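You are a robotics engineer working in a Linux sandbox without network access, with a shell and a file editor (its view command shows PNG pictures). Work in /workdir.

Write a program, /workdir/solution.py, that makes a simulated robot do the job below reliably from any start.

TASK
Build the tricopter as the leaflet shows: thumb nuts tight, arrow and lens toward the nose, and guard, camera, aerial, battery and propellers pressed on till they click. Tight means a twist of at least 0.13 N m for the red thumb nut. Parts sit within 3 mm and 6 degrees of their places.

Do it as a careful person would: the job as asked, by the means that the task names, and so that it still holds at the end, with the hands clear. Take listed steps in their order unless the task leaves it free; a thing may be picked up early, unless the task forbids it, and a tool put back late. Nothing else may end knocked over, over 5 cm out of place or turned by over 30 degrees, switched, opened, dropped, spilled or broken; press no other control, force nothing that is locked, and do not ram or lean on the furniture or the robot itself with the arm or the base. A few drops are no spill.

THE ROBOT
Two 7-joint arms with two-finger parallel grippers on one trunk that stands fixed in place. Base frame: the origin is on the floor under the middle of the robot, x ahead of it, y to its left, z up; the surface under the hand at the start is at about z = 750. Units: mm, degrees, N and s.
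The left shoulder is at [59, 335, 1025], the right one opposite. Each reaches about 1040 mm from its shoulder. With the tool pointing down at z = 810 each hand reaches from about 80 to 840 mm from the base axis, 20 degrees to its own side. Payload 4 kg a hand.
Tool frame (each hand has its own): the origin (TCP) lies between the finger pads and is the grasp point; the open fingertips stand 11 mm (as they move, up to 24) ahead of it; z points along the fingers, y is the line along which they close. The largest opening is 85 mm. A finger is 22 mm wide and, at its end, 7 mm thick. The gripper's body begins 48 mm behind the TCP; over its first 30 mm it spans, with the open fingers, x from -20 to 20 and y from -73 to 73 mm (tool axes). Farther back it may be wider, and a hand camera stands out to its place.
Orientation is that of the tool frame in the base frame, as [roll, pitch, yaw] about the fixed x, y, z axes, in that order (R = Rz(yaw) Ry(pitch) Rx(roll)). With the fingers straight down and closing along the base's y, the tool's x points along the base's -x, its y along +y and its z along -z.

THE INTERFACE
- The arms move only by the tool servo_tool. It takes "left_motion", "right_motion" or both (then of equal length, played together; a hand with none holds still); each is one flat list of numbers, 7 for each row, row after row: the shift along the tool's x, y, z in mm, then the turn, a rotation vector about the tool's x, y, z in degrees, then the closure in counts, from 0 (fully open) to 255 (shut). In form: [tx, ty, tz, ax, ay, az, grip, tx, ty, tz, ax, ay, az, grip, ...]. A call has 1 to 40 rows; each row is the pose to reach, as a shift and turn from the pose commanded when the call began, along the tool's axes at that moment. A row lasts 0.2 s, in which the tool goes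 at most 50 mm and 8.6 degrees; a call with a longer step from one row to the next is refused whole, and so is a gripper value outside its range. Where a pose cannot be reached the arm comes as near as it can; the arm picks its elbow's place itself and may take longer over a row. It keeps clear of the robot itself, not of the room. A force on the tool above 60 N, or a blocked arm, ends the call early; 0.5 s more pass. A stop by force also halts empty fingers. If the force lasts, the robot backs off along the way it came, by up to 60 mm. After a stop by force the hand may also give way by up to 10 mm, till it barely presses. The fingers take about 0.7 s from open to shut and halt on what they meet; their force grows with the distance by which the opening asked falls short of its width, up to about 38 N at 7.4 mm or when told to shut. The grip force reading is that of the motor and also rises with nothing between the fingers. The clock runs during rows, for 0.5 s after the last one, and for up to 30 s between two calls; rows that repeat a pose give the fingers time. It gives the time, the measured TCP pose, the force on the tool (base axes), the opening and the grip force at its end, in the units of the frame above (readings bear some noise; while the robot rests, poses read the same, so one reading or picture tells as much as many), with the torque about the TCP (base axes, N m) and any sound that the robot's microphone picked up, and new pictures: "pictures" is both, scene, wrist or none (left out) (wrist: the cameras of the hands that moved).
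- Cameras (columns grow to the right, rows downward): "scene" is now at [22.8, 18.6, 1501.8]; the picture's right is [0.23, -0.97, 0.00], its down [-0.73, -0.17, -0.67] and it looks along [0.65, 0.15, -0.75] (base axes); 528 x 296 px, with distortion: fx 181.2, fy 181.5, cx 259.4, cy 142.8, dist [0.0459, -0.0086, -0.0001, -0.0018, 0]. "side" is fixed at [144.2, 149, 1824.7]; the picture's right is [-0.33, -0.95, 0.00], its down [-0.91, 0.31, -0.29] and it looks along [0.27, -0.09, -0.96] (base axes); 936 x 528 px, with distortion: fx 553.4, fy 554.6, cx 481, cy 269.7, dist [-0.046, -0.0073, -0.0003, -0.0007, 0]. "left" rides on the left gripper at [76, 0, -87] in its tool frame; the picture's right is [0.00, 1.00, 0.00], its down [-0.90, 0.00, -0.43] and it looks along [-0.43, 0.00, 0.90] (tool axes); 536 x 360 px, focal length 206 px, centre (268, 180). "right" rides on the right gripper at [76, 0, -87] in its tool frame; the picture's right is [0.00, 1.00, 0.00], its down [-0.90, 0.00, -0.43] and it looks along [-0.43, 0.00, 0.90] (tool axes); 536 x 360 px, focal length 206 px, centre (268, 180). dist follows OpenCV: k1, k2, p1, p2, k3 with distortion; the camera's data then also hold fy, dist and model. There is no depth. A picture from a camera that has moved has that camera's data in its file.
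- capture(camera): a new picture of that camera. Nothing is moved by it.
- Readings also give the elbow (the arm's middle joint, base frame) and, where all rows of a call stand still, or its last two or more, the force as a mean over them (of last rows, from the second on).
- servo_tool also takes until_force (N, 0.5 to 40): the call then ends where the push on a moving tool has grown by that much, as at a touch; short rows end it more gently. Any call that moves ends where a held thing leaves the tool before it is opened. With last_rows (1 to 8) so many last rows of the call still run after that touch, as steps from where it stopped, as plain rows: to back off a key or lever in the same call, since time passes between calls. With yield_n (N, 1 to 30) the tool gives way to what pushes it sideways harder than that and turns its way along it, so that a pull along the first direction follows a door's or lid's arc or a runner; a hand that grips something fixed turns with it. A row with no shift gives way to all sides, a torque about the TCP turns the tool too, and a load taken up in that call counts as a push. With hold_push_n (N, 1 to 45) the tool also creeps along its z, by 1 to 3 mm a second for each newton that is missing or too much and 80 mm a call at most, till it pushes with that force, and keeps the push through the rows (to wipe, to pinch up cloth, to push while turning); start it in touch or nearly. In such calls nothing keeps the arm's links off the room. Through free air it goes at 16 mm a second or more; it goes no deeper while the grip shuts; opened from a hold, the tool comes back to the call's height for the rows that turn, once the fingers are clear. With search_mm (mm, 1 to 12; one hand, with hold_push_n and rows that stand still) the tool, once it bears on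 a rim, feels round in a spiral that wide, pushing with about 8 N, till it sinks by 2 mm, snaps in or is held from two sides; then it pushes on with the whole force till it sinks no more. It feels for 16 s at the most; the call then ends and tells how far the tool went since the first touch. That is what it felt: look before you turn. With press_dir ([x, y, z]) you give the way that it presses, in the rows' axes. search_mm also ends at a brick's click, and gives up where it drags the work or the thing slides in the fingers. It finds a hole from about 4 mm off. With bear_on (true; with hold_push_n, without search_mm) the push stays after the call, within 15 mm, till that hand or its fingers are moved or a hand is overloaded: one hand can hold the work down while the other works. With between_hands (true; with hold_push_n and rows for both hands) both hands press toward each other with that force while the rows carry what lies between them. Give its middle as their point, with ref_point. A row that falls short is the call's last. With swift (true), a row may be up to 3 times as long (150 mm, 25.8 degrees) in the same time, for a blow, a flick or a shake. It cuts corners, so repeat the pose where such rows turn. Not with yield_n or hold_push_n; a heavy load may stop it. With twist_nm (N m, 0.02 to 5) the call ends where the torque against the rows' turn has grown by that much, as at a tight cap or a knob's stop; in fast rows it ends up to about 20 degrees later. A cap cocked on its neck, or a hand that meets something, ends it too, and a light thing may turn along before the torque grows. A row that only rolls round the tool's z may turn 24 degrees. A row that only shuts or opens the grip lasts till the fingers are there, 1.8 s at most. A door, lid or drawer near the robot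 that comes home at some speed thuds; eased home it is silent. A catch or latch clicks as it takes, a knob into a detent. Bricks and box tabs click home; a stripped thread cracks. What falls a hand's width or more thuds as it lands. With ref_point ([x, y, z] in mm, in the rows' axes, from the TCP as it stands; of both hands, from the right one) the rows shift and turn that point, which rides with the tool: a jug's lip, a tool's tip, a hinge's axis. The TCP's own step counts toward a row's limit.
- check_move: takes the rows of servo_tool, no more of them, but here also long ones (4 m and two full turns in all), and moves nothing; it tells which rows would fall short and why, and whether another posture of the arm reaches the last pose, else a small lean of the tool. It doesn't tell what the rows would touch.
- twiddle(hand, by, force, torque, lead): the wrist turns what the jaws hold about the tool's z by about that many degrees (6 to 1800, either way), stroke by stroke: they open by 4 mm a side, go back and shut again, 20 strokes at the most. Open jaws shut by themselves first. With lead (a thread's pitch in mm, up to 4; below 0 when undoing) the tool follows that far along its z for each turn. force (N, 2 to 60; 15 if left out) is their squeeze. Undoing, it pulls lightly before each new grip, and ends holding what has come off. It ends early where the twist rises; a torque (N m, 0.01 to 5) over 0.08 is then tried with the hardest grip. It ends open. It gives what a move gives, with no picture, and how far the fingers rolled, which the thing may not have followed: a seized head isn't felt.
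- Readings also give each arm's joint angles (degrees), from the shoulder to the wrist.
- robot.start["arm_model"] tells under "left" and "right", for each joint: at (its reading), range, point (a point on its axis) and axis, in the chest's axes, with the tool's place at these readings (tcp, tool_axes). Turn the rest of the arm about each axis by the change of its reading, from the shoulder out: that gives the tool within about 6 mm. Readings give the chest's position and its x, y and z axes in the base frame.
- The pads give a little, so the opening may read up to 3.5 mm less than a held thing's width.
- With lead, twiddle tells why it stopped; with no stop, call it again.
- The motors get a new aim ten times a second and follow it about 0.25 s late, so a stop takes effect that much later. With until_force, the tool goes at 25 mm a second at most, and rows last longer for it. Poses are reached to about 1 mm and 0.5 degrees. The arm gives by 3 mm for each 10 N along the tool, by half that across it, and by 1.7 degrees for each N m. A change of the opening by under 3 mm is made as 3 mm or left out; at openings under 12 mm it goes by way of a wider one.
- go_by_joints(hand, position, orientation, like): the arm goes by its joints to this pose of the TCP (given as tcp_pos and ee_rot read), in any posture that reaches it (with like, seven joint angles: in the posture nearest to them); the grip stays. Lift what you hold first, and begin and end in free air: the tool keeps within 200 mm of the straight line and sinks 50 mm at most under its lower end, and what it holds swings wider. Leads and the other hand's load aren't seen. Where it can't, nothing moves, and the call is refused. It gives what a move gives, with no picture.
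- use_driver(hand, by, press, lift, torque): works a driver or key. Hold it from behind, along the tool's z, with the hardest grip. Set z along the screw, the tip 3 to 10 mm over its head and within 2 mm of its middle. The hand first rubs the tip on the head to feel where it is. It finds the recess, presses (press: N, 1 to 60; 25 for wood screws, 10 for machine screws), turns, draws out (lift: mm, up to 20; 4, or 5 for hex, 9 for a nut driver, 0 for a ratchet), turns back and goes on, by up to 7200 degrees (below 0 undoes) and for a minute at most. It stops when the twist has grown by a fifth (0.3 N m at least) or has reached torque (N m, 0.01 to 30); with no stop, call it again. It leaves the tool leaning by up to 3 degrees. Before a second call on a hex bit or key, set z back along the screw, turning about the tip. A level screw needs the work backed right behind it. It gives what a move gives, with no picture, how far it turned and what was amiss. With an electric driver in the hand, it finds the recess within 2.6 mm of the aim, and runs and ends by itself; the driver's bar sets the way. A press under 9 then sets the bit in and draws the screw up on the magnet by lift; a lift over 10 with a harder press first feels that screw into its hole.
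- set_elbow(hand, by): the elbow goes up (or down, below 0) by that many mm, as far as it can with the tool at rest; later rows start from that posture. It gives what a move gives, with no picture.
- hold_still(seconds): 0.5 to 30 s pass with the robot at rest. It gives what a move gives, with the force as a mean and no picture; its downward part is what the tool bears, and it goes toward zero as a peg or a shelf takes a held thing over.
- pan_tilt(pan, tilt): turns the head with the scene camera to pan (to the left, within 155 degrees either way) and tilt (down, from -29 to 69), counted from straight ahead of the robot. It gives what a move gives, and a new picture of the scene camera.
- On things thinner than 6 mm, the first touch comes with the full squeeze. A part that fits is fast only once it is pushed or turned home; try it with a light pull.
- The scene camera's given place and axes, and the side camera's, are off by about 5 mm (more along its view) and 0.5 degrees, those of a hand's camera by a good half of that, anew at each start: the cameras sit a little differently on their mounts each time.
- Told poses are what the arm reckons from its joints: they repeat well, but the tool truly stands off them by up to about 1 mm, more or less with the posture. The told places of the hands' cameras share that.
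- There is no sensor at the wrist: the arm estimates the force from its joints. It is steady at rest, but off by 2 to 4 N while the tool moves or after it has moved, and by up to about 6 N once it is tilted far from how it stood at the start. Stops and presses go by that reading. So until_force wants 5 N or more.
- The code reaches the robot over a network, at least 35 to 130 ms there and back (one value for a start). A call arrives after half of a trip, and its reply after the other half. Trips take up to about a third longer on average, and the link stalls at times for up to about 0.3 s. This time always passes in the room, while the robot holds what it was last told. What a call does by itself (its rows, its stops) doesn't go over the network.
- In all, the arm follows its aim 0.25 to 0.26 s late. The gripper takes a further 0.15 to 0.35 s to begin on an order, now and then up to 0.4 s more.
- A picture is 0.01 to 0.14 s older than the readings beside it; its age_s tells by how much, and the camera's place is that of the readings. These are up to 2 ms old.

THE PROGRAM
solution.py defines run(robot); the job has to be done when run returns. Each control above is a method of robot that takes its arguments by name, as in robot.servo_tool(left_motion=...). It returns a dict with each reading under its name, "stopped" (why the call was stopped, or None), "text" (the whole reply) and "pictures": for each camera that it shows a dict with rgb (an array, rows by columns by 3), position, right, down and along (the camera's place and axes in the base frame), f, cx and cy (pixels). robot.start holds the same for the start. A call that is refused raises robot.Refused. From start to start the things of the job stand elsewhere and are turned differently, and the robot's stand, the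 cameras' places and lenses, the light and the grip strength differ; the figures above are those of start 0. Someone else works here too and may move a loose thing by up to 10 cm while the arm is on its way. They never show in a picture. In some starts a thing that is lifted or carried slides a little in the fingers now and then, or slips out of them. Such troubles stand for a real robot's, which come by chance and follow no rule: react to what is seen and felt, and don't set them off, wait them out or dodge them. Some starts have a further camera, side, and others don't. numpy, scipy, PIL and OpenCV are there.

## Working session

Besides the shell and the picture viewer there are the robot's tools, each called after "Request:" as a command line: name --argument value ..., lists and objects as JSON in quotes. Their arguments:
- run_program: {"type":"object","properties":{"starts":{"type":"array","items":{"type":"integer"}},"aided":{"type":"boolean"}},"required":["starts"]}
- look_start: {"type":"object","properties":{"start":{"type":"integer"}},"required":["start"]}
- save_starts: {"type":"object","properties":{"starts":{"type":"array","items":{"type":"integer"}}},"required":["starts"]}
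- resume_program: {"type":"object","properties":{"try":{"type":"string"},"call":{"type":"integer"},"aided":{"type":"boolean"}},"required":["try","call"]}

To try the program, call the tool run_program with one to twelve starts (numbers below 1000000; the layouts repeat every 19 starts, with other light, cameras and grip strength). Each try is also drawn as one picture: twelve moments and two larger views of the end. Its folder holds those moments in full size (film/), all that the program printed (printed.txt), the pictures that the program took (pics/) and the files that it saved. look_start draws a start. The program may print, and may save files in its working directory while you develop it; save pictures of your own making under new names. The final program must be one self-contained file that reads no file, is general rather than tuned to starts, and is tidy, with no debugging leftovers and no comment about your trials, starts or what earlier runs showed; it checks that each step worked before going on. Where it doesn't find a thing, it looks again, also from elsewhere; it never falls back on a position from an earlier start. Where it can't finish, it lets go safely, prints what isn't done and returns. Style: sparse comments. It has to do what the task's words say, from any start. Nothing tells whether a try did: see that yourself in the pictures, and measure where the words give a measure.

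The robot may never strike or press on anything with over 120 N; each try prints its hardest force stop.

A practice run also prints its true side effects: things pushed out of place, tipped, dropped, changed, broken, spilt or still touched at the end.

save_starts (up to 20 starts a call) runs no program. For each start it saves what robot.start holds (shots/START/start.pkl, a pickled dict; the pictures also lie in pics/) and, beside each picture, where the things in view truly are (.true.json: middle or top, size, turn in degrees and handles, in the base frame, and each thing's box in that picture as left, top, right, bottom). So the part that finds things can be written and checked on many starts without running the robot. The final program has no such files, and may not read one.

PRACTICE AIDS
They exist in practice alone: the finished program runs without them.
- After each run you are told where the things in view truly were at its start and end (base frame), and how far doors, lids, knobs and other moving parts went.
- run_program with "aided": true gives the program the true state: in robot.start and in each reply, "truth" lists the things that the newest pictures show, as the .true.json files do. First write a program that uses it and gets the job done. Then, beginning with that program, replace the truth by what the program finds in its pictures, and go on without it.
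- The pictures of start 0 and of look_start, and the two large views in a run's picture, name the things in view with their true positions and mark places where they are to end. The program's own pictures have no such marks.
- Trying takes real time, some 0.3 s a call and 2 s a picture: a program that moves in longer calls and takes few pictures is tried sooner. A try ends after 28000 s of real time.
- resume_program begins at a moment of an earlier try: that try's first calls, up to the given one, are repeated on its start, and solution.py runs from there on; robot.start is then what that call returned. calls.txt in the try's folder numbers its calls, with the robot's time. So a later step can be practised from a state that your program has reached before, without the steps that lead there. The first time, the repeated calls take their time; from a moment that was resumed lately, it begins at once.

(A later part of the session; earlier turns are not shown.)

```bash
cd /workdir && cat src/c_parts.py
```

```text
# ---------------------------------------------------------------- the gripper

MOUNT = pose((76.29, 0, -87.14), np.array([[0, -0.90267, -0.43036], [1, 0, 0], [0, -0.43036, 0.90267]]))


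def finger_reach(opening):
    """How far the fingertips stand ahead of the TCP."""
    return np.sqrt(57.5 ** 2 - (opening / 2 - 5.7) ** 2) - 33.2


def gripper(opening):
    return gripper_at(round(opening * 2) / 2)


@functools.cache
def gripper_at(opening):
    s, half, tip = Shape(), opening / 2, finger_reach(opening)
    knuckle, swing = np.array([half + 7.7, tip - 44.5]), np.radians(45 * (1 - opening / 85))
    elbow = np.array([30.6 + 31.8 * np.cos(swing - 0.13), -83 + 31.8 * np.sin(swing - 0.13)])
    heel = knuckle + [18, -6.5]
    back = ((half + 5, tip - 1), (half + 9, tip - 2), (half + 14, tip - 10), (half + 15, tip - 40),
            (half + 5, tip - 40))

    def joint(centre, r, width):
        return [(x, *p) for p in circle(*centre, r, 8) for x in (-width, width)]

    pieces = [lifted(rectangle(-11, 11, half, half + 7.5), tip - 38, tip),
              [(x, *p) for x in (-7.5, 7.5) for p in back],
              joint(knuckle, 6.5, 19.5) + joint((13.2, -77), 7.5, 19.5),
              joint(knuckle, 6.5, 14) + joint(heel, 6.5, 14),
              joint(heel, 6.5, 14) + joint(elbow, 10, 14)]
    s.solids = [np.array(piece, float) * [1, side, 1] for piece in pieces for side in (-1, 1)]
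    s.solids.append(np.r_[lifted(rectangle(-31, 31, -20, 20), -63), lifted(circle(0, 0, 39), -80, -150)])
    return s.done()


def jaw_outline():
    """Edges of the open fingers as the hand's camera sees them, in the tool's frame."""
    s, facing = Shape(0.7), unit([1, 0, -1])
    for a, b, out in (((-11, 42.78, -23), (-11, 42.78, 5), -X - Y),
                      ((-6, 42.6, 10.55), (6, 42.6, 10.55), Z - Y),
                      ((10, 43.5, 8.69), (10, 48, 8.69), X + Z),
                      ((7.5, 55.69, -22.5), (7.5, 55.6, -9.3), Y),
                      ((19.5, 20.68, -59.8), (19.5, 29.92, -49), Z - Y),
                      ((13.5, 70.51, -56.8), (13.5, 72.34, -42), Y),
                      ((14.23, 8.49, -51), (14.23, 12.99, -51), X + Z),
                      ((14.23, 7.49, -51), (11.29, 1.5, -51), X + Z)):
        for mirror in (X + Y + Z, X - Y + Z):
            s.line(a * mirror, b * mirror, facing, facing, out * mirror, 'dark', inset=0)
    return s.done()


# ---------------------------------------------------------------- the parts (z up from their feet, x to the nose)

ARM_HEADINGS = (90, -90, 180)
STUD, MOTOR = 37.0, 105.2
PINS = ((42, 16), (42, -16), (74, 16), (74, -16))
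POST, SOCKET = (-36, -32), (107.7, 0)


def frame_shape():
    s = Shape(2.0)
    s.prism(np.array([(-50, -50), (22, -50), (44, -30), (44, 30), (22, 50), (-50, 50)], float), 0, 3)
    s.prism(rectangle(39, 124, -30, 30), 0, 3)
    for side in (1, -1):
        border = (np.array([(-22, -50), (22, -50), (44, -30), (98, -30)]) * [1, side])[::side]
        for a, b in zip(border, border[1:]):
            s.wall(a, b, 0, 3, 'dark')
        for x0, x1, y0, y1 in ((-64, -24, 51, 64.5), (-64, -51, 22, 51), (100, 137.5, 30.5, 44),
                               (124.5, 137.5, 16, 31)):
            s.prism(rectangle(x0, x1, *sorted((side * y0, side * y1))), 0, 5.5)
        s.face(rectangle(45, 95, *sorted((side * 36, side * 52))), 0, 'light')
    s.wall((-50, 20), (-50, -20), 0, 3, 'dark')
    s.wall((124, -14), (124, 14), 0, 3, 'dark')
    for x, y in PINS:
        s.rod(x, y, 1.8, 3, 25, 'any', ends=())
    for angle in ARM_HEADINGS:
        x, y, _ = turn(Z * angle) @ X
        s.rod(STUD * x, STUD * y, 2.5, 3, 19.5, 'any', ends=())
        s.rod(17 * x, 17 * y, 2.3, 3, 10)
    s.rod(*POST, 3, 3, 10.5, 'brass', ends=(1,))
    s.prism(rectangle(SOCKET[0] - 12.3, SOCKET[0] + 12.3, -13, 13), 3, 9.5, 'navy')
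    s.face(rectangle(-45, 20, -45, 45), 3, 'dark')
    s.face(rectangle(45, 92, -26, 26), 3, 'dark')
    s.skin(np.array([(SOCKET[0] + x, y, 9.5) for x, y in circle(0, 0, 11, 4)]), Z, 'navy')
    return s.done()


def arm_shape():
    s = Shape()
    s.prism(rectangle(10.8, 53, -8, 8), 3, 11.1)
    s.prism(rectangle(52, MOTOR, -8, 8), 0, 11.1)
    for a, b, z in (((10.8, 8), (10.8, -8), 3), ((10.8, -8), (53, -8), 3), ((53, 8), (10.8, 8), 3),
                    ((53, -8), (90, -8), 0), ((90, 8), (53, 8), 0)):
        s.wall(a, b, z, 11.1, 'navy')
    s.rod(MOTOR, 0, 14.5, 0, 11.1, 'navy')
    s.rod(MOTOR, 0, 10, 11, 15)
    s.rod(MOTOR, 0, 11.5, 15, 26, 'dark', ends=(1,))
    s.rod(MOTOR, 0, 10.7, 26, 27.8, 'dark', ends=(1,))
    s.ring(MOTOR, 0, 4.6, 28.3, 'light')
    s.rod(MOTOR, 0, 1.8, 27.8, 37)
    holes = [square(x, 0, 5.5) for x in (17, STUD)]
    for hole in holes:
        s.mark(hole, 11.1, 'dark')
    s.prism(rectangle(59, 80.3, -5.75, 5.75), 11, 14.4, 'red')
    s.face(rectangle(11, 58, -7, 7), 11.1, 'navy', holes)
    s.face(rectangle(60, 79, -5, 5), 14.4, 'red')
    s.skin(lifted(circle(MOTOR, 0, 8), 27.8), Z, 'dark')
    return s.done()


def plate_shape():
    s = Shape()
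    s.prism(rectangle(-24.2, 30.1, -17.6, 17.6), 0, 12, 'any', crease=True)
    s.mark(rectangle(-21, 26.9, -14.4, 14.4), 12, 'any')
    for angle in ARM_HEADINGS:
        tab, root = Shape(), 24.2 if angle == 180 else 17.6
        outline = rectangle(root, 46.3, -9, 9)
        tab.prism(outline, 0, 3.9)
        for a, b in zip(outline, outline[1:]):
            tab.wall(a, b, 0, 3.9, 'any', crease=True)
        tab.mark(square(STUD, 0, 5.6), 3.9, 'dark')
        tab.face(rectangle(root, 33, -8, 8), 3.9, 'any')
        s.add(tab, flat(0, 0, 0, angle))
    return s.done()


def washer_shape(ink, radius, z0, z1, foot, bore, mouth):
    s = Shape(1.1)
    s.rod(0, 0, radius, z0, z1, ink, crease=ink == 'yellow')
    s.rod(0, 0, foot, 0, z0)
    s.ring(0, 0, bore, mouth, 'dark')
    s.skin(lifted(circle(0, 0, (radius + bore) / 2), z1), Z, ink)
    s.sleeve(radius, np.linspace(z0, z1, 4)[1:3], ink)
    return s.done()


def board_shape():
    s = Shape()
    s.prism(square(0, 0, 42), 0, 1.9, 'green')
    holes = [square(x, y, 4.3) for x in (-16, 16) for y in (-16, 16)]
    arrow = np.array([(-1, -2.25), (7.9, -2.25), (7.9, -6.9), (18.3, 0), (7.9, 6.9), (7.9, 2.25), (-1, 2.25)])
    chip = square(-10, 0, 10)
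    for hole in holes:
        s.mark(hole, 1.9, 'dark')
    for y in (15.5, -21):
        s.prism(rectangle(-7.9, 7.9, y, y + 5.5), 1.9, 8, 'light')
    s.mark(chip, 2.7, 'dark')
    s.mark(arrow, 1.9, 'light')
    s.face(rectangle(-20, 20, -14, 14), 1.9, 'green', [arrow, chip])
    s.face(arrow, 1.9, 'light')
    s.skin(lifted(circle(-10, 0, 3, 6), 2.7), Z, 'dark')
    return s.done()


def guard_shape():
    s = Shape()
    s.prism(square(0, 0, 45.1), 10.5, 18, 'orange', crease=True)
    s.solids.append(np.r_[lifted(square(0, 0, 45.1), 18), lifted(square(0, 0, 14), 20)])
    for x, y in square(0, 0, 32):
        s.rod(x, y, 4.8, 0, 10.5, 'orange', ends=(-1,))
    s.face(square(0, 0, 42), 20, 'orange')
    return s.done()


def battery_shape():
    s = Shape()
    corner = np.array([(23.85, 12.8), (22.75, 13.9)])
    outline = np.r_[corner, corner[::-1] * [-1, 1], -corner, corner[::-1] * [1, -1]]
    s.prism(outline, 0.6, 17.1, 'any', crease=True, solid=False)
    s.solids.append(np.r_[lifted(outline, 0.6, 17.1), lifted(rectangle(-22.9, 22.9, -12.9, 12.9), 0, 19)])
    for end in (1, -1):
        s.wall((-12 * end, -13.9 * end), (12 * end, -13.9 * end), 0.6, 17.1, 'blue')
        s.line((12.1 * end, -12.9, 19), (12.1 * end, 12.9, 19), Z, Z, X * end, 'blue')
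        s.line((22.9 * end, -12.9, 19), (22.9 * end, 12.9, 19), Z, Z, X * end, 'any')
        for side in (1, -1):
            s.line((12 * end, 13.9 * side, 1), (12 * end, 13.9 * side, 17), Y * side, Y * side, X * end, 'blue')
        s.skin(np.array([(18 * end, y, 19) for y in range(-9, 10, 3)]), Z, 'any')
        s.skin(np.array([(x, 13.9 * end, z) for x in (-8, 0, 8) for z in (6, 13)]), Y * end, 'blue')
        s.skin(np.array([(x, y * end, 19) for x, y in ((10, 11), (7, 11), (4, 11), (10.5, 8))]), Z, 'blue')
    return s.done()


def camera_shape():
    s, barrel = Shape(1.5), Shape(0.8)
    s.prism(rectangle(-8.6, 8.6, -9.1, 9.1), 0, 20.3, 'any', crease=True)
    s.face(square(0, 0, 12), 20.3, 'any')
    for normal in (-X, Y, -Y):
        s.skin(np.array([9 * normal + a * np.cross(normal, Z) + z * Z for a in (-4, 4) for z in (7, 14)]), normal, 'dark')
    barrel.rod(0, 0, 6.15, 8.6, 18.6, 'any', ends=(1,))
    barrel.sleeve(6.15, (11, 13.5, 16), 'dark')
    s.add(barrel, pose((0, 0, 13.1), turn(Y * 90)))
    return s.done()


def aerial_shape():
    s = Shape(1.2)
    s.rod(0, 0, 6.25, 0, 8.6, 'brass', ends=(-1,))
    s.rod(0, 0, 6.6, 8.6, 33.8, 'any')
    s.ring(0, 0, 4, 37, 'any')
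    s.solids.append(np.r_[lifted(circle(0, 0, 6.6), 33.8), lifted(circle(0, 0, 4), 37)])
    s.sleeve(6.25, (2, 4.3, 6.6), 'brass')
    s.sleeve(6.6, (14, 22, 30), 'light')
    return s.done()


def propeller_shape():
    s, blade = Shape(), Shape()
    s.rod(0, 0, 6.4, 0, 12.5, 'lime')
    s.rod(0, 0, 4, 12.5, 14)
    angles = np.radians(np.arange(-150, 151, 15.0))
    x, y = 23.8 + np.where(np.cos(angles) > 0, 21.4, 20.4) * np.cos(angles), 6.5 * np.sin(angles)
    border, normal = np.c_[x, y, 6.75 + 0.35 * y], unit([0, -0.35, 1])
    for a, b in zip(border, border[1:]):
        blade.line(a, b, normal, normal, unit(np.cross(b - a, normal)), 'lime', inset=0)
    blade.solids.append(np.r_[border - 0.4 * Z, border + 0.1 * Z])
    blade.skin(np.array([(x, y, 6.85 + 0.35 * y) for x in range(14, 39, 6) for y in (-2, 2)]), normal, 'lime')
    for angle in (0, 180):
        s.add(blade, flat(0, 0, 0, angle))
    s.skin(lifted(circle(0, 0, 2.5, 4), 14), Z, 'lime')
    return s.done()


def leaflet_shape():
    s, card = Shape(6.0), Shape(6.0)
    card.mark(rectangle(0, 300, -211, 211), 0, 'any')
    card.solids = [lifted(rectangle(up, up + 20, -213, 213), -4, 0) for up in range(0, 300, 20)]
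    s.add(card, pose((0, 0, 2), turn(Y * -62)))
    return s.done()


def block_shape():
    s = Shape()
    s.prism(square(0, 0, 28), 0, 10, 'any', crease=True)
    s.face(square(0, 0, 26), 10, 'brass')
    return s.done()


UPRIGHT, ON_END, ON_SIDE = np.eye(3), turn(Y * 90), turn(X * 90)

# A way to grip a part: the width, the face (x0, x1, z0, z1) and the best x on it, in a frame whose y is the squeeze.
# A spare hold serves only to pick up a part that has fallen over.
Hold = collections.namedtuple('Hold', 'width face aim frame spare', defaults=(0, np.eye(4), False))


class Kind:
    """A sort of part. spot: the ink, place and size of the patch that it is found by; period: the turn after
    which it looks the same (0 if round); rests: the ways it lies, each with the height that it lies at."""

    def __init__(self, name, shape, count, spot, period, holds=(), rests=((UPRIGHT, 0),)):
        self.name, self.shape, self.count, self.period, self.holds = name, shape, count, period, holds
        self.ink, self.anchor, self.blur = INKS.index(spot[0]), np.array(spot[1], float), spot[2]
        self.turns = np.array([flat(0, 0, 0, yaw) for yaw in range(0, 360, period or 15)])
        self.rests = []
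        for rotation, height in rests:
            x, y, _ = rotation @ self.anchor
            self.rests.append(pose((-x, -y, height - (shape.corners @ rotation[2]).min()), rotation))
        self.table_rests = [rest for rest, (_, height) in zip(self.rests, rests) if not height]


FRAME = Kind('frame', frame_shape(), 1, ('navy', (*SOCKET, 9), 9), 360)
ARM = Kind('motor arm', arm_shape(), 3, ('red', (69.6, 0, 14), 5), 360,
           [Hold(16, (42, 88, 0, 11), 63), Hold(14.4, (59, 80, -6, 6), 70, pose(Z * 7.2, ON_SIDE), True)])
PLATE = Kind('clamp plate', plate_shape(), 1, ('any', (0, 0, 6), 14), 360,
             [Hold(35.2, (-24, 30, 4, 12)), Hold(54.3, (-17, 17, 4, 12), 0, flat(2.95, 0, 0, 90))])
NUT = Kind('thumb nut', washer_shape('red', 11.25, 5, 14.8, 7, 2.3, 15.5), 3, ('red', (0, 0, 12), 6), 0,
           [Hold(22.5, (0, 0, 4, 15))])
SLEEVE = Kind('sleeve', washer_shape('yellow', 6, 0.7, 11.8, 5.5, 2, 11.8), 4, ('yellow', (0, 0, 8), 3.5), 0,
              [Hold(12, (0, 0, 0, 12))])
BOARD = Kind('board', board_shape(), 1, ('green', (0, 0, 2), 11), 360, [Hold(42, (-8, 8, 0, 8))],
             ((UPRIGHT, 10), (UPRIGHT, 0)))
GUARD = Kind('guard', guard_shape(), 1, ('orange', (0, 0, 17), 12), 90, [Hold(45.1, (-22, 22, 10.5, 18))])
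AERIAL = Kind('aerial', aerial_shape(), 1, ('brass', (0, 0, 4.3), 3), 0, [Hold(13.2, (0, 0, 10, 34))],
              ((ON_END, 0), (UPRIGHT, 0)))
CAMERA = Kind('camera', camera_shape(), 1, ('dark', (2, 0, 13), 6), 360,
              [Hold(18.2, (-8, 8, 0, 20)), Hold(27.2, (-5, 5, 8, 18), 0, flat(5, 0, 0, 90), True)])
BATTERY = Kind('battery', battery_shape(), 1, ('blue', (0, 0, 15), 8), 180,
               [Hold(27.8, (-22, 22, 0, 19)), Hold(47.7, (-12, 12, 1, 17), 0, flat(0, 0, 0, 90), True)])
PROPELLER = Kind('propeller', propeller_shape(), 3, ('lime', (0, 0, 8), 14), 180,
                 [Hold(12.8, (0, 0, 0, 12.5)), Hold(14, (-4, 4, -4, 4), 0, pose(Z * 7, ON_SIDE), True)])
KINDS = (ARM, GUARD, BOARD, PROPELLER, BATTERY, NUT, SLEEVE, AERIAL, PLATE, CAMERA)
BLOCK = Kind('block under the board', block_shape(), 1, ('brass', (0, 0, 10), 9), 360,
             [Hold(28, (-14, 14, 0, 10), 0, flat(0, 0, 0, yaw)) for yaw in (0, 90)])
LEAFLET = leaflet_shape()

# A part's place on the frame; entry: how far above it the part first meets its pins; click: whether it is pressed on.
Seat = collections.namedtuple('Seat', 'name kind T entry click', defaults=(False,))
SIDES = dict(zip(('left', 'right', 'tail'), ARM_HEADINGS))
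STEPS = ([Seat(f'{side} motor arm', ARM, flat(0, 0, 0, yaw), 18) for side, yaw in SIDES.items()],
         [Seat('clamp plate', PLATE, flat(0, 0, 11.5), 10)],
         [Seat(f'{side} thumb nut', NUT, flat(0, 0, 15.6, yaw) @ flat(STUD, 0, 0), 5) for side, yaw in SIDES.items()],
         [Seat(f'sleeve {k}', SLEEVE, flat(x, y, 3.5), 23) for k, (x, y) in enumerate(PINS, 1)],
         [Seat('board', BOARD, flat(58, 0, 15.6), 11)],
         [Seat('guard', GUARD, flat(58, 0, 17.5), 9, True)],
         [Seat('aerial', AERIAL, flat(*POST, 3.5), 8, True)],
         [Seat('camera', CAMERA, flat(*SOCKET, 3.5), 6.5, True)],
         [Seat('battery', BATTERY, flat(2.95, 0, 15.4), 9, True)],
         [Seat(f'{side} propeller', PROPELLER, flat(0, 0, 28, yaw) @ flat(MOTOR, 0, 0), 9, True)
          for side, yaw in SIDES.items()])
```

```bash
cd /workdir && cat src/d_vision.py src/e_search.py
```

```text
# ---------------------------------------------------------------- seeing

def hue_of(rgb):
    r, g, b = np.moveaxis(rgb, -1, 0)
    return np.degrees(np.arctan2(np.sqrt(3) * (g - b), 2 * r - g - b))


def likeness(rgb, ink, ceiling):
    """How well colours (1 is the table's grey) match an ink, from 0 to 1; a channel at the ceiling may be brighter."""
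    name = INKS[ink]
    top, low = rgb.max(-1), rgb.min(-1)
    if name in HUES:
        centre, width = HUES[name]
        off = np.minimum(*(abs(wrap(hue_of(c) - centre)) for c in (rgb, np.where(rgb > ceiling, 1.4 * rgb, rgb))))
        return ramp(off, 1.7 * width, 0.8 * width) * ramp((top - low) / (top + 0.08), 0.1, 0.28)
    if name == 'dark':
        return ramp(top, 0.85, 0.55)
    pale = ramp((top - low) / (top + 0.08), 0.35, 0.2)
    return pale * {'light': ramp(low, 0.7, 1.2), 'table': ramp(low, 0.25, 0.5), 'any': 1}[name]


class View:
    """A picture, its camera's pose, and the things known to stand in the way of sight."""

    def __init__(self, rgb, camera, lens, blockers=()):
        self.camera, self.lens, self.blockers = camera, lens, list(blockers)
        self.rgb = np.float32(rgb)
        lower = self.rgb[:self.rgb.shape[0] * 2 // 3:3, ::3].reshape(-1, 3)
        pale = lower[(np.ptp(lower, axis=1) < 0.25 * lower.max(1)) & (lower.min(1) > 50) & (lower.max(1) < 245)]
        grey = np.median(pale / pale.mean(1)[:, None], axis=0) * np.median(pale.mean(1)) if len(pale) > 200 else 128
        self.rgb, self.ceiling = np.float32(self.rgb / grey), 248 / grey
        self.size = np.array(rgb.shape[1::-1])
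        self.cache = {}

    @property
    def eye(self):
        return self.camera[:3, 3]

    def project(self, points):
        p = (points - self.eye) @ self.camera[:3, :3]
        return p[..., :2] / np.maximum(p[..., 2:], 1.0) * self.lens[0] + self.lens[1:]

    def on_level(self, pixels, z):
        pixels = np.asarray(pixels, float)
        ray = np.concatenate([(pixels - self.lens[1:]) / self.lens[0], np.ones_like(pixels[..., :1])], -1)
        ray = ray @ self.camera[:3, :3].T
        return self.eye + ray * (z - self.eye[2]) / np.minimum(ray[..., 2:], -1e-3)

    def sample(self, pixels):
        return cv2.remap(self.rgb, np.float32(pixels), None, cv2.INTER_CUBIC, borderMode=cv2.BORDER_REPLICATE)

    def spread(self, image, points):
        """An image's values at a grid of points in the room; 0 outside the picture."""
        return cv2.remap(np.float32(image), np.float32(self.project(points)), None, cv2.INTER_LINEAR)

    def sees(self, points, others=(), border=3):
        pixels = self.project(points)
        seen = ((pixels > border) & (pixels < self.size - 1 - border)).all(1)
        for shape, T, margin in self.blockers + list(others):
            if seen.any():
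                seen[seen] = ~shape.hides(T, points[seen], self.eye, margin)
        return seen

    def mask(self, others=()):
        """1 where nothing known is in the way."""
        mask = np.ones(self.rgb.shape[:2], np.uint8)
        for shape, T, _ in self.blockers + list(others):
            for solid in shape.solids:
                pixels = np.clip(self.project(apply(T, solid)), -4000, 4000)
                cv2.fillConvexPoly(mask, cv2.convexHull(np.int32(np.rint(pixels))), 0)
        return cv2.erode(mask, np.ones((5, 5)))

    def ink_map(self, ink):
        if ink not in self.cache:
            self.cache[ink] = np.float16(likeness(cv2.GaussianBlur(self.rgb, (0, 0), 0.6), ink, self.ceiling))
        return self.cache[ink]

    def edge_maps(self):
        if 'edges' not in self.cache:
            smooth = np.sqrt(np.maximum(cv2.GaussianBlur(self.rgb, (0, 0), 0.7), 0) + 0.05)
            gx, gy = (cv2.Sobel(smooth, cv2.CV_32F, *d, scale=1 / 8) for d in ((1, 0), (0, 1)))
            maps = []
            for a in np.arange(8) * np.pi / 8:
                across, along = (norm(gx * np.cos(b) + gy * np.sin(b)) for b in (a, a + np.pi / 2))
                strength = np.float32(ramp(across - along, 0.008, 0.05))
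                maps.append(cv2.GaussianBlur(cv2.dilate(strength, np.ones((2, 2))), (5, 5), 0.9))
            self.cache['edges'] = np.float16(maps)
        return self.cache['edges']


def outline_in(view, shape, T, others=(), most=1000):
    """The shape's edge points that the view shows: points, pixels, outward normals and inks."""
    e, R = shape.edges, T[:3, :3]
    points = apply(T, e[:, :3])
    along, face1, face2, out = (e[:, k:k + 3] @ R.T for k in (3, 6, 9, 12))
    sight = unit(view.eye - points)
    side = unit(np.cross(along, sight)) * e[:, 16:17]
    points, out = points + side, out + side
    front1, front2 = (face1 * sight).sum(1) > 0, (face2 * sight).sum(1) > 0
    marked = (face1 == face2).all(1)
    crease = front1 & front2 & ~marked
    keep = np.where(e[:, 16] != 0, abs((along * sight).sum(1)) < 0.97,
                    (front1 != front2) | (marked & ((face1 * sight).sum(1) > 0.3)) | (crease & (e[:, 17] > 0)))
    keep[keep] = np.arange(keep.sum()) % (1 + keep.sum() // most) == 0
    keep[keep] = view.sees(points[keep], [*others, (shape, T, -0.25)])
    points, along, out = points[keep], along[keep], out[keep]
    pixels = view.project(points)
    normal = unit(view.project(points + 0.1 * along) - pixels)[:, ::-1] * [1, -1]
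    normal *= np.where(((view.project(points + 0.1 * out) - pixels) * normal).sum(1) < 0, -1, 1)[:, None]
    inks = np.where(crease[keep], INKS.index('any'), e[keep, 15]).astype(int)
    return points, pixels, normal, inks


def find_edges(view, pixels, normal, inks, reach):
    """For each point, the offset along its normal to the best fitting edge in the picture, and that edge's merit."""
    steps = np.arange(-np.ceil(reach) - 2, np.ceil(reach) + 2.1, 0.5)
    line = pixels[:, None] + normal[:, None] * steps[:, None]
    aside = (normal[:, ::-1] * [0.6, -0.6])[:, None]
    profile = np.maximum((view.sample(line - aside) + view.sample(line + aside)) / 2, 0)
    slope = norm(profile[:, 2:] - profile[:, :-2])
    before, here, after = slope[:, 1:-3], slope[:, 2:-2], slope[:, 3:-1]
    inner, outer = profile[:, :-6], profile[:, 6:]
    level = (inner.mean(-1) + outer.mean(-1)) / 2 + 0.15
    merit = ramp(here / level, 0.05, 0.3) * (0.7 + 0.3 * ramp(here / level, 0.3, 1.2))
    for ink in np.unique(inks):
        rows = inks == ink
        if INKS[ink] in HUES:
            glare = 0.5 * ramp(inner[rows].min(-1), 1.2, 1.5) * (inner[rows].mean(-1) > outer[rows].mean(-1))
            merit[rows] *= ((0.1 + 0.9 * np.maximum(likeness(inner[rows], ink, view.ceiling), glare))
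                            * (1 - 0.7 * likeness(outer[rows], ink, np.inf)))
        elif INKS[ink] != 'any':
            rise = (outer[rows].mean(-1) - inner[rows].mean(-1)) / level[rows]
            merit[rows] *= ramp(rise if INKS[ink] == 'dark' else -rise, 0.0, 0.25)
    merit *= (here >= before) & (here > after)
    offset = steps[3:-3] + 0.25 * np.clip((before - after) / np.minimum(before - 2 * here + after, -1e-6), -1, 1)
    best = (merit * np.exp(-0.5 * (offset / reach) ** 2)).argmax(1)
    rows = np.arange(len(pixels))
    return offset[rows, best], merit[rows, best]


def paint_in(view, shape, T, others=()):
    points = apply(T, shape.paint[:, :3])
    keep = ((shape.paint[:, 3:6] @ T[:3, :3].T) * unit(view.eye - points)).sum(1) > 0.2
    keep[keep] = view.sees(points[keep], [*others, (shape, T, -0.25)])
    return points[keep], shape.paint[keep, 6].astype(int)


class Fit:
    def __init__(self, T, edges=0.0, colour=0.0, count=0, spread=None):
        self.T, self.edges, self.colour, self.count = T, edges, colour, count
        self.spread = np.full(6, 99.0) if spread is None else spread
        self.score = edges * (0.4 + 0.6 * colour) * min(1.0, count / 20)


def edge_terms(view, shape, T, others, reach):
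    """The shape's edge points in the view, the pixels each moves by per mm, its offset from an edge, and the merit."""
    points, pixels, normal, inks = outline_in(view, shape, T, others)
    if not len(points):
        return points, points, np.zeros(0), np.zeros(0)
    gain = np.stack([((view.project(points + 0.01 * a) - pixels) * normal).sum(1) / 0.01 for a in (X, Y, Z)], 1)
    return points, gain, *find_edges(view, pixels, normal, inks, reach)


def levers(points, gain, pivot):
    return np.c_[gain, np.radians(np.cross(points - pivot, gain))]


def drift_of(T, prior):
    return np.r_[T[:3, 3] - prior[:3, 3], turn_of(T[:3, :3] @ prior[:3, :3].T)]


def nudged(T, step):
    return pose(T[:3, 3] + step[:3], turn(step[3:]) @ T[:3, :3])


def toward(T, fit):
    """T moved toward a fit, by as much as that is to be trusted."""
    return nudged(T, drift_of(fit.T, T) * 0.85 * ramp(fit.edges * min(1.0, fit.count / 40), 0.3, 0.8))


def robust_step(terms, slack, drift, reach):
    """The step that best closes the offsets, its spread, and the share of the points that then lie on an edge."""
    J, offset, merit = map(np.concatenate, zip(*terms))
    stiffness, step = np.diag(1 / np.asarray(slack, float) ** 2), np.zeros(len(slack))
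    for width in (reach, reach / 2, reach / 3, reach / 3):
        weight = merit / (1 + ((offset - J @ step) / width) ** 2) ** 2
        firmness = J.T @ (J * weight[:, None]) + stiffness
        step = np.linalg.solve(firmness, J.T @ (weight * offset) - stiffness @ drift)
    hits = ramp(merit, 0.05, 0.4) * ramp(abs(offset - J @ step), 1.3, 0.6)
    return step, np.sqrt(np.diag(np.linalg.inv(firmness))), hits


def refine(shape, T, views, slack, others=(), reaches=(4, 3, 2, 1.5, 1.5), prior=None):
    """Move the shape till its edges lie on the pictures' edges. slack: the play in shift (mm) and turn (degrees)."""
    prior = T if prior is None else prior
    for reach in reaches:
        terms = [edge_terms(view, shape, T, others, reach) for view in views]
        terms = [(levers(points, gain, T[:3, 3]), offset, merit) for points, gain, offset, merit in terms]
        step, spread, hits = robust_step(terms, slack, drift_of(T, prior), reach)
        if not len(hits):
            return Fit(T)
        T = nudged(T, step)
    colours = []
    for view in views:
        points, inks = paint_in(view, shape, T, others)
        colours += [lookup(view.ink_map(ink), view.project(points[inks == ink])).mean() for ink in np.unique(inks)]
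    return Fit(T, hits.mean(), np.mean(colours or [1.0]), len(hits), spread)


# ---------------------------------------------------------------- finding

LYING = (6, 6, 0.6, 0.3, 0.3, 10)


def grid(xs, ys):
    return np.stack([*np.meshgrid(xs, ys, indexing='ij'), np.zeros((len(xs), len(ys)))], -1)


def blurred(image, sigma):
    return cv2.GaussianBlur(image, (0, 0), sigma)


def lookup(image, pixels, *layer):
    u, v = np.rint(np.moveaxis(pixels, -1, 0)).astype(int)
    return np.float32(image[(*layer, np.clip(v, 0, image.shape[-2] - 1), np.clip(u, 0, image.shape[-1] - 1))])


def agreement(view, shape, T, shifts, others=()):
    """How well the picture shows the shape at T, for each of the shifts."""
    points, _, normal, _ = outline_in(view, shape, T, others, 150)
    if len(points) < 10:
        return np.zeros(len(shifts))
    layer = np.rint(np.arctan2(normal[:, 1], normal[:, 0]) * 8 / np.pi).astype(int) % 8
    edges = lookup(view.edge_maps(), view.project(points + shifts[:, None]), layer).mean(1)
    points, inks = paint_in(view, shape, T, others)
    colours = [lookup(view.ink_map(ink), view.project(points[inks == ink] + shifts[:, None])).mean(1)
               for ink in np.unique(inks)]
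    return (edges + 0.1) * (0.2 + np.mean(colours or [0.5], axis=0))


def scan(view, shape, poses, span, others=(), axes=(X, Y), keep=4):
    """The few best places near the given poses, to start a fit from."""
    step = max(1.0, norm(view.eye - poses[0][:3, 3]) / view.lens[0] * 1.2)
    steps = np.arange(-np.ceil(span / step), np.ceil(span / step) + 1) * step
    shifts, found = np.array(list(itertools.product(steps, repeat=len(axes)))) @ np.array(axes), []
    for T in poses:
        scores = agreement(view, shape, T, shifts, others)
        found.append((scores.max(), shifted(T, shifts[scores.argmax()])))
    chosen = []
    found.sort(key=lambda item: -item[0])
    for score, T in found:
        if (len(chosen) < keep and score > max(0.15, 0.7 * found[0][0])
                and all(norm(turn_of(inv(T) @ U)) > 35 or abs(T[2, 3] - U[2, 3]) > 5 for U in chosen)):
            chosen.append(T)
    return chosen


def calibrate(views):
    """The camera's true place on the hand, from views (in the tool's frame) of the open fingers."""
    outline, steps = jaw_outline(), np.arange(-12, 12.1, 1.0)
    shifts = np.array(list(itertools.product(steps, steps[6:-6], steps)))
    scores = np.concatenate([sum(agreement(view, outline, np.eye(4), some) for view in views)
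                             for some in np.array_split(shifts, 8)])
    fits = []
    for _ in range(4):
        start = shifts[scores.argmax()]
        scores[norm(shifts - start) < 3] = 0
        fits.append(refine(outline, pose(start), views, (5, 5, 5, 0.4, 0.4, 0.4), reaches=(7, 5, 3, 2, 1.5, 1.5),
                           prior=np.eye(4)))
    return max(fits, key=lambda fit: fit.score)


def calibrate_finely(shots, mount, frame):
    """The camera's place on the hand and the frame's on the table, from shots that show the frame and the fingers."""
    outline, level = jaw_outline(), flat(*frame[:2, 3], TABLE, yaw_of(frame))
    views = [View(rgb, tool @ mount, lens, [(gripper(85), tool, 2.0)]) for rgb, lens, tool in shots]
    bare = [View(rgb, mount, lens) for rgb, lens, _ in shots]
    for reach in (5, 4, 3, 2, 1.5, 1.5):
        terms = []
        for view, plain, (_, _, tool) in zip(views, bare, shots):
            view.camera, plain.camera = tool @ mount, mount
            points, gain, offset, merit = edge_terms(view, FRAME.shape, frame, (), reach)
            own = -levers(apply(inv(tool), points), gain @ tool[:3, :3], mount[:3, 3])
            terms.append((np.c_[own, levers(points, gain, frame[:3, 3])], offset, merit))
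            points, gain, offset, merit = edge_terms(plain, outline, np.eye(4), (), reach)
            own = -levers(points, gain, mount[:3, 3])
            terms.append((np.c_[own, 0 * own], offset, 0.15 * merit))
        step, _, hits = robust_step(terms, (5, 5, 5, 0.5, 0.5, 0.5, 5, 5, 0.15, 0.1, 0.1, 3),
                                    np.r_[drift_of(mount, MOUNT), drift_of(frame, level)], reach)
        mount, frame = nudged(mount, step[:6]), nudged(frame, step[6:])
    LOG('fine', drift_of(mount, MOUNT), 'frame', drift_of(frame, np.eye(4)))  #DEV
    for view in views:  #DEV
        LOG('  ', round(refine(FRAME.shape, frame, [view], (.01,) * 6, reaches=(1.5,)).score, 2), drift_of(refine(FRAME.shape, frame, [view], (2, 2, 2, .1, .1, 2)).T, frame))  #DEV
    return mount, frame


def gathering(view, kind, points, others):
    """How much the kind's ink gathers at each point of a level 2 mm grid."""
    ink = view.ink_map(kind.ink)
    if INKS[kind.ink] == 'any':
        ink = ink * view.edge_maps().max(0)
    elif INKS[kind.ink] == 'dark':
        ink = -0.7 * np.log(view.rgb.max(-1) + 0.1)
    ink, free = view.spread(ink, points), view.spread(view.mask(others), points)
    near, wide = (blurred(ink * free, kind.blur * k) / (blurred(free, kind.blur * k) + 0.1) for k in (0.5, 1.5))
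    return (near - wide) * free


def spots(view, kind, centre, radius, others):
    """Places on the table where the kind's ink gathers, each with how clear it is."""
    steps = np.arange(-radius - 20, radius + 20, 2.0)
    points = grid(steps, steps) + [*centre[:2], TABLE + kind.anchor[2]]
    ground = view.spread(view.ink_map(INKS.index('table')), points)
    response = gathering(view, kind, points, others) * ramp(blurred(ground, 15), 0.1, 0.4)
    peaks = response == cv2.dilate(response, np.ones((2 * int(kind.blur) + 1,) * 2))
    peaks &= (response > 0.07) & (norm(points[..., :2] - centre[:2]) < radius)
    return list(zip(points[peaks], response[peaks] * ramp(norm(points[peaks] - view.eye), 700, 250)))


def fits_at(view, kind, spot, others):
    """Fits of a part of this kind, lying in any way at about that spot."""
    poses, fits = [], []
    for rest in kind.rests:
        period = kind.period if rest[2, 2] ** 2 > 0.9 else 360
        step = np.clip(300 / kind.shape.radius, 3, 15)
        yaws = np.arange(-21, 22, step) if kind is FRAME else np.arange(0, period or 1, step)
        level = view.on_level(view.project(spot), TABLE + apply(rest, kind.anchor)[2])
        poses += [flat(*level[:2], TABLE, yaw) @ rest for yaw in yaws]
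    for T in scan(view, kind.shape, poses, 3 + kind.blur, others):
        fits.append(refine(kind.shape, T, [view], LYING, others))
        fits[-1].score *= ramp(seen_share(view, kind.shape, fits[-1].T, others), 0.1, 0.8)
    return fits


def alike(kind, A, B, shift=6.0, angle=20.0):
    """Whether two poses put a part of this kind in the same place."""
    if norm(apply(A, kind.shape.centre) - apply(B, kind.shape.centre)) > shift:
        return False
    gap = inv(A) @ B
    return lean_of(gap) < angle and (not kind.period or abs(wrap(yaw_of(gap), kind.period)) < angle)


def overlaps(shape, T, others):
    points = apply(T, shape.centre + 0.6 * (np.r_[shape.corners, [shape.centre]] - shape.centre))
    return any((other.distance(U, points) < 0).mean() > 0.15 or norm(apply(U, other.centre) - points[-1]) < 11
               for other, U, _ in others if norm(apply(U, other.centre) - points[-1]) < other.radius + shape.radius)


def find(kind, views, count, others, centre, radius):
    """The best supported places of so many parts of a kind."""
    leads = [(clear, spot, view) for view in views for spot, clear in spots(view, kind, centre, radius, others)]
    tried, fits, distinct, chosen = [], [], [], []
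    for _, spot, view in sorted(leads, key=lambda lead: -lead[0]):
        if len(tried) < 4 * count + len(views) + 2 and sum(norm(spot - other) < 15 for other in tried) < 2:
            tried.append(spot)
            fits += fits_at(view, kind, spot, others)
    for fit in sorted(fits, key=lambda fit: -fit.score):
        if (len(distinct) < 2 * count + 4 and fit.score > 0.25 and not overlaps(kind.shape, fit.T, others)
                and not any(alike(kind, fit.T, other.T) for other in distinct)):
            distinct.append(fit)
    for fit in sorted((cross_check(fit, kind, views, others) for fit in distinct), key=lambda fit: -fit.score):
        taken = [(kind.shape, other.T, 0) for other in chosen]
        if len(chosen) < count and not overlaps(kind.shape, fit.T, taken):
            chosen.append(fit)
    return chosen


def seen_share(view, shape, T, others=()):
    return view.sees(apply(T, shape.edges[::7, :3]), others).mean()


def cross_check(fit, kind, views, others):
    """The fit again, over all views that have a good sight of the place."""
    views = [view for view in views if seen_share(view, kind.shape, fit.T, others) > 0.9
             and norm(view.eye - fit.T[:3, 3]) < 420]
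    if len(views) < 2:
        fit.score *= 0.85
        return fit
    joint = refine(kind.shape, fit.T, views, LYING, others)
    singles = [refine(kind.shape, joint.T, [view], (2, 2, 0.6, 0.3, 0.3, 2), others, (3, 2, 1.5)) for view in views]
    joint.score = np.mean([single.score for single in singles])
    return joint


def tumble(kind, views, spot):
    """The likeliest poses, any way up, of a part whose ink is at that spot: a search from coarse to fine."""
    random, shape = np.random.default_rng(0), kind.shape
    rotations = [turn(Z * yaw) for yaw in range(0, kind.period or 1, 6)]
    rotations += list(Rotation.from_quat(random.normal(size=(150 + kind.period, 4))).as_matrix())
    poses = [pose(spot - R @ kind.anchor, R) for R in rotations]
    for span, spread in ((2 + kind.blur / 2, 12), (3, 6), (2, 0)):
        shifts, found, best = np.array(list(itertools.product(np.linspace(-span, span, 5), repeat=3))), [], []
        for T in poses:
            T = shifted(T, Z * max(0, TABLE - apply(T, shape.corners)[:, 2].min() - span / 2))
            scores = sum(agreement(view, shape, T, shifts) for view in views)
            scores[apply(T, shape.corners)[:, 2].min() + shifts[:, 2] < TABLE - 2] = 0
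            found.append((scores.max(), shifted(T, shifts[scores.argmax()])))
        for _, T in sorted(found, key=lambda item: -item[0]):
            if len(best) < 8 and not any(alike(kind, T, other) for other in best):
                best.append(T)
        pivot = pose(shape.centre)
        poses = best + [T @ pivot @ pose(rotation=turn(by)) @ inv(pivot)
                        for T in best for by in random.normal(0, spread, (16, 3))]
    return best


def find_fallen(kind, views, others, last):
    """The best fit of a part that may lie any way up, also on other things, near its last pose."""
    steps, starts = np.arange(-130, 131, 2.0), [last]
    levels = np.array([grid(steps, steps) + [*last[:2, 3], TABLE + z] for z in range(5, 50, 6)])
    like = [(shape, T, margin) for shape, T, margin in others
            if shape is LEAFLET or kind.ink in shape.paint[:, 6] or INKS[kind.ink] not in HUES]
    votes = sum(np.array([gathering(view, kind, points, like) for points in levels]) for view in views)
    least = 0.4 * votes.max()
    for _ in range(3):
        if votes.max() > least:
            spot = levels[np.unravel_index(votes.argmax(), votes.shape)]
            votes[norm(levels - spot) < 25] = 0
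            starts += tumble(kind, views, spot)
    fits = [refine(kind.shape, T, views, (4, 4, 4, 8, 8, 8), others) for T in starts]
    fits = [cross_check(fit, kind, views, others) for fit in fits
            if apply(fit.T, kind.shape.corners)[:, 2].min() > TABLE - 2.5 and not overlaps(kind.shape, fit.T, others)]
    return max(fits + [Fit(last)], key=lambda fit: fit.score)


def find_leaflet(views, frame):
    """The leaflet stands beyond the nose: first its foot line is found, then its two sides."""

    def best(bases, shifts):
        scores = [sum(agreement(view, LEAFLET, T, shifts @ T[:3, :3].T) for view in views) for T in bases]
        i, k = np.unravel_index(np.argmax(scores), np.shape(scores))
        return bases[i] @ pose(shifts[k])

    T = best([frame @ flat(260, 0, 0, yaw) for yaw in range(-16, 17)],
             grid(np.arange(-90, 90, 2.0), np.arange(-120, 121, 40.0)).reshape(-1, 3))
    for span in (200, 40):
        T = best([T @ flat(0, 0, 0, yaw) for yaw in (-0.7, 0, 0.7)],
                 grid(np.arange(-4, 5, 2.0), np.arange(-span, span + 1, 2.0)).reshape(-1, 3))
    return refine(LEAFLET, T, views, (5, 5, 0.5, 0.1, 2, 1))
```

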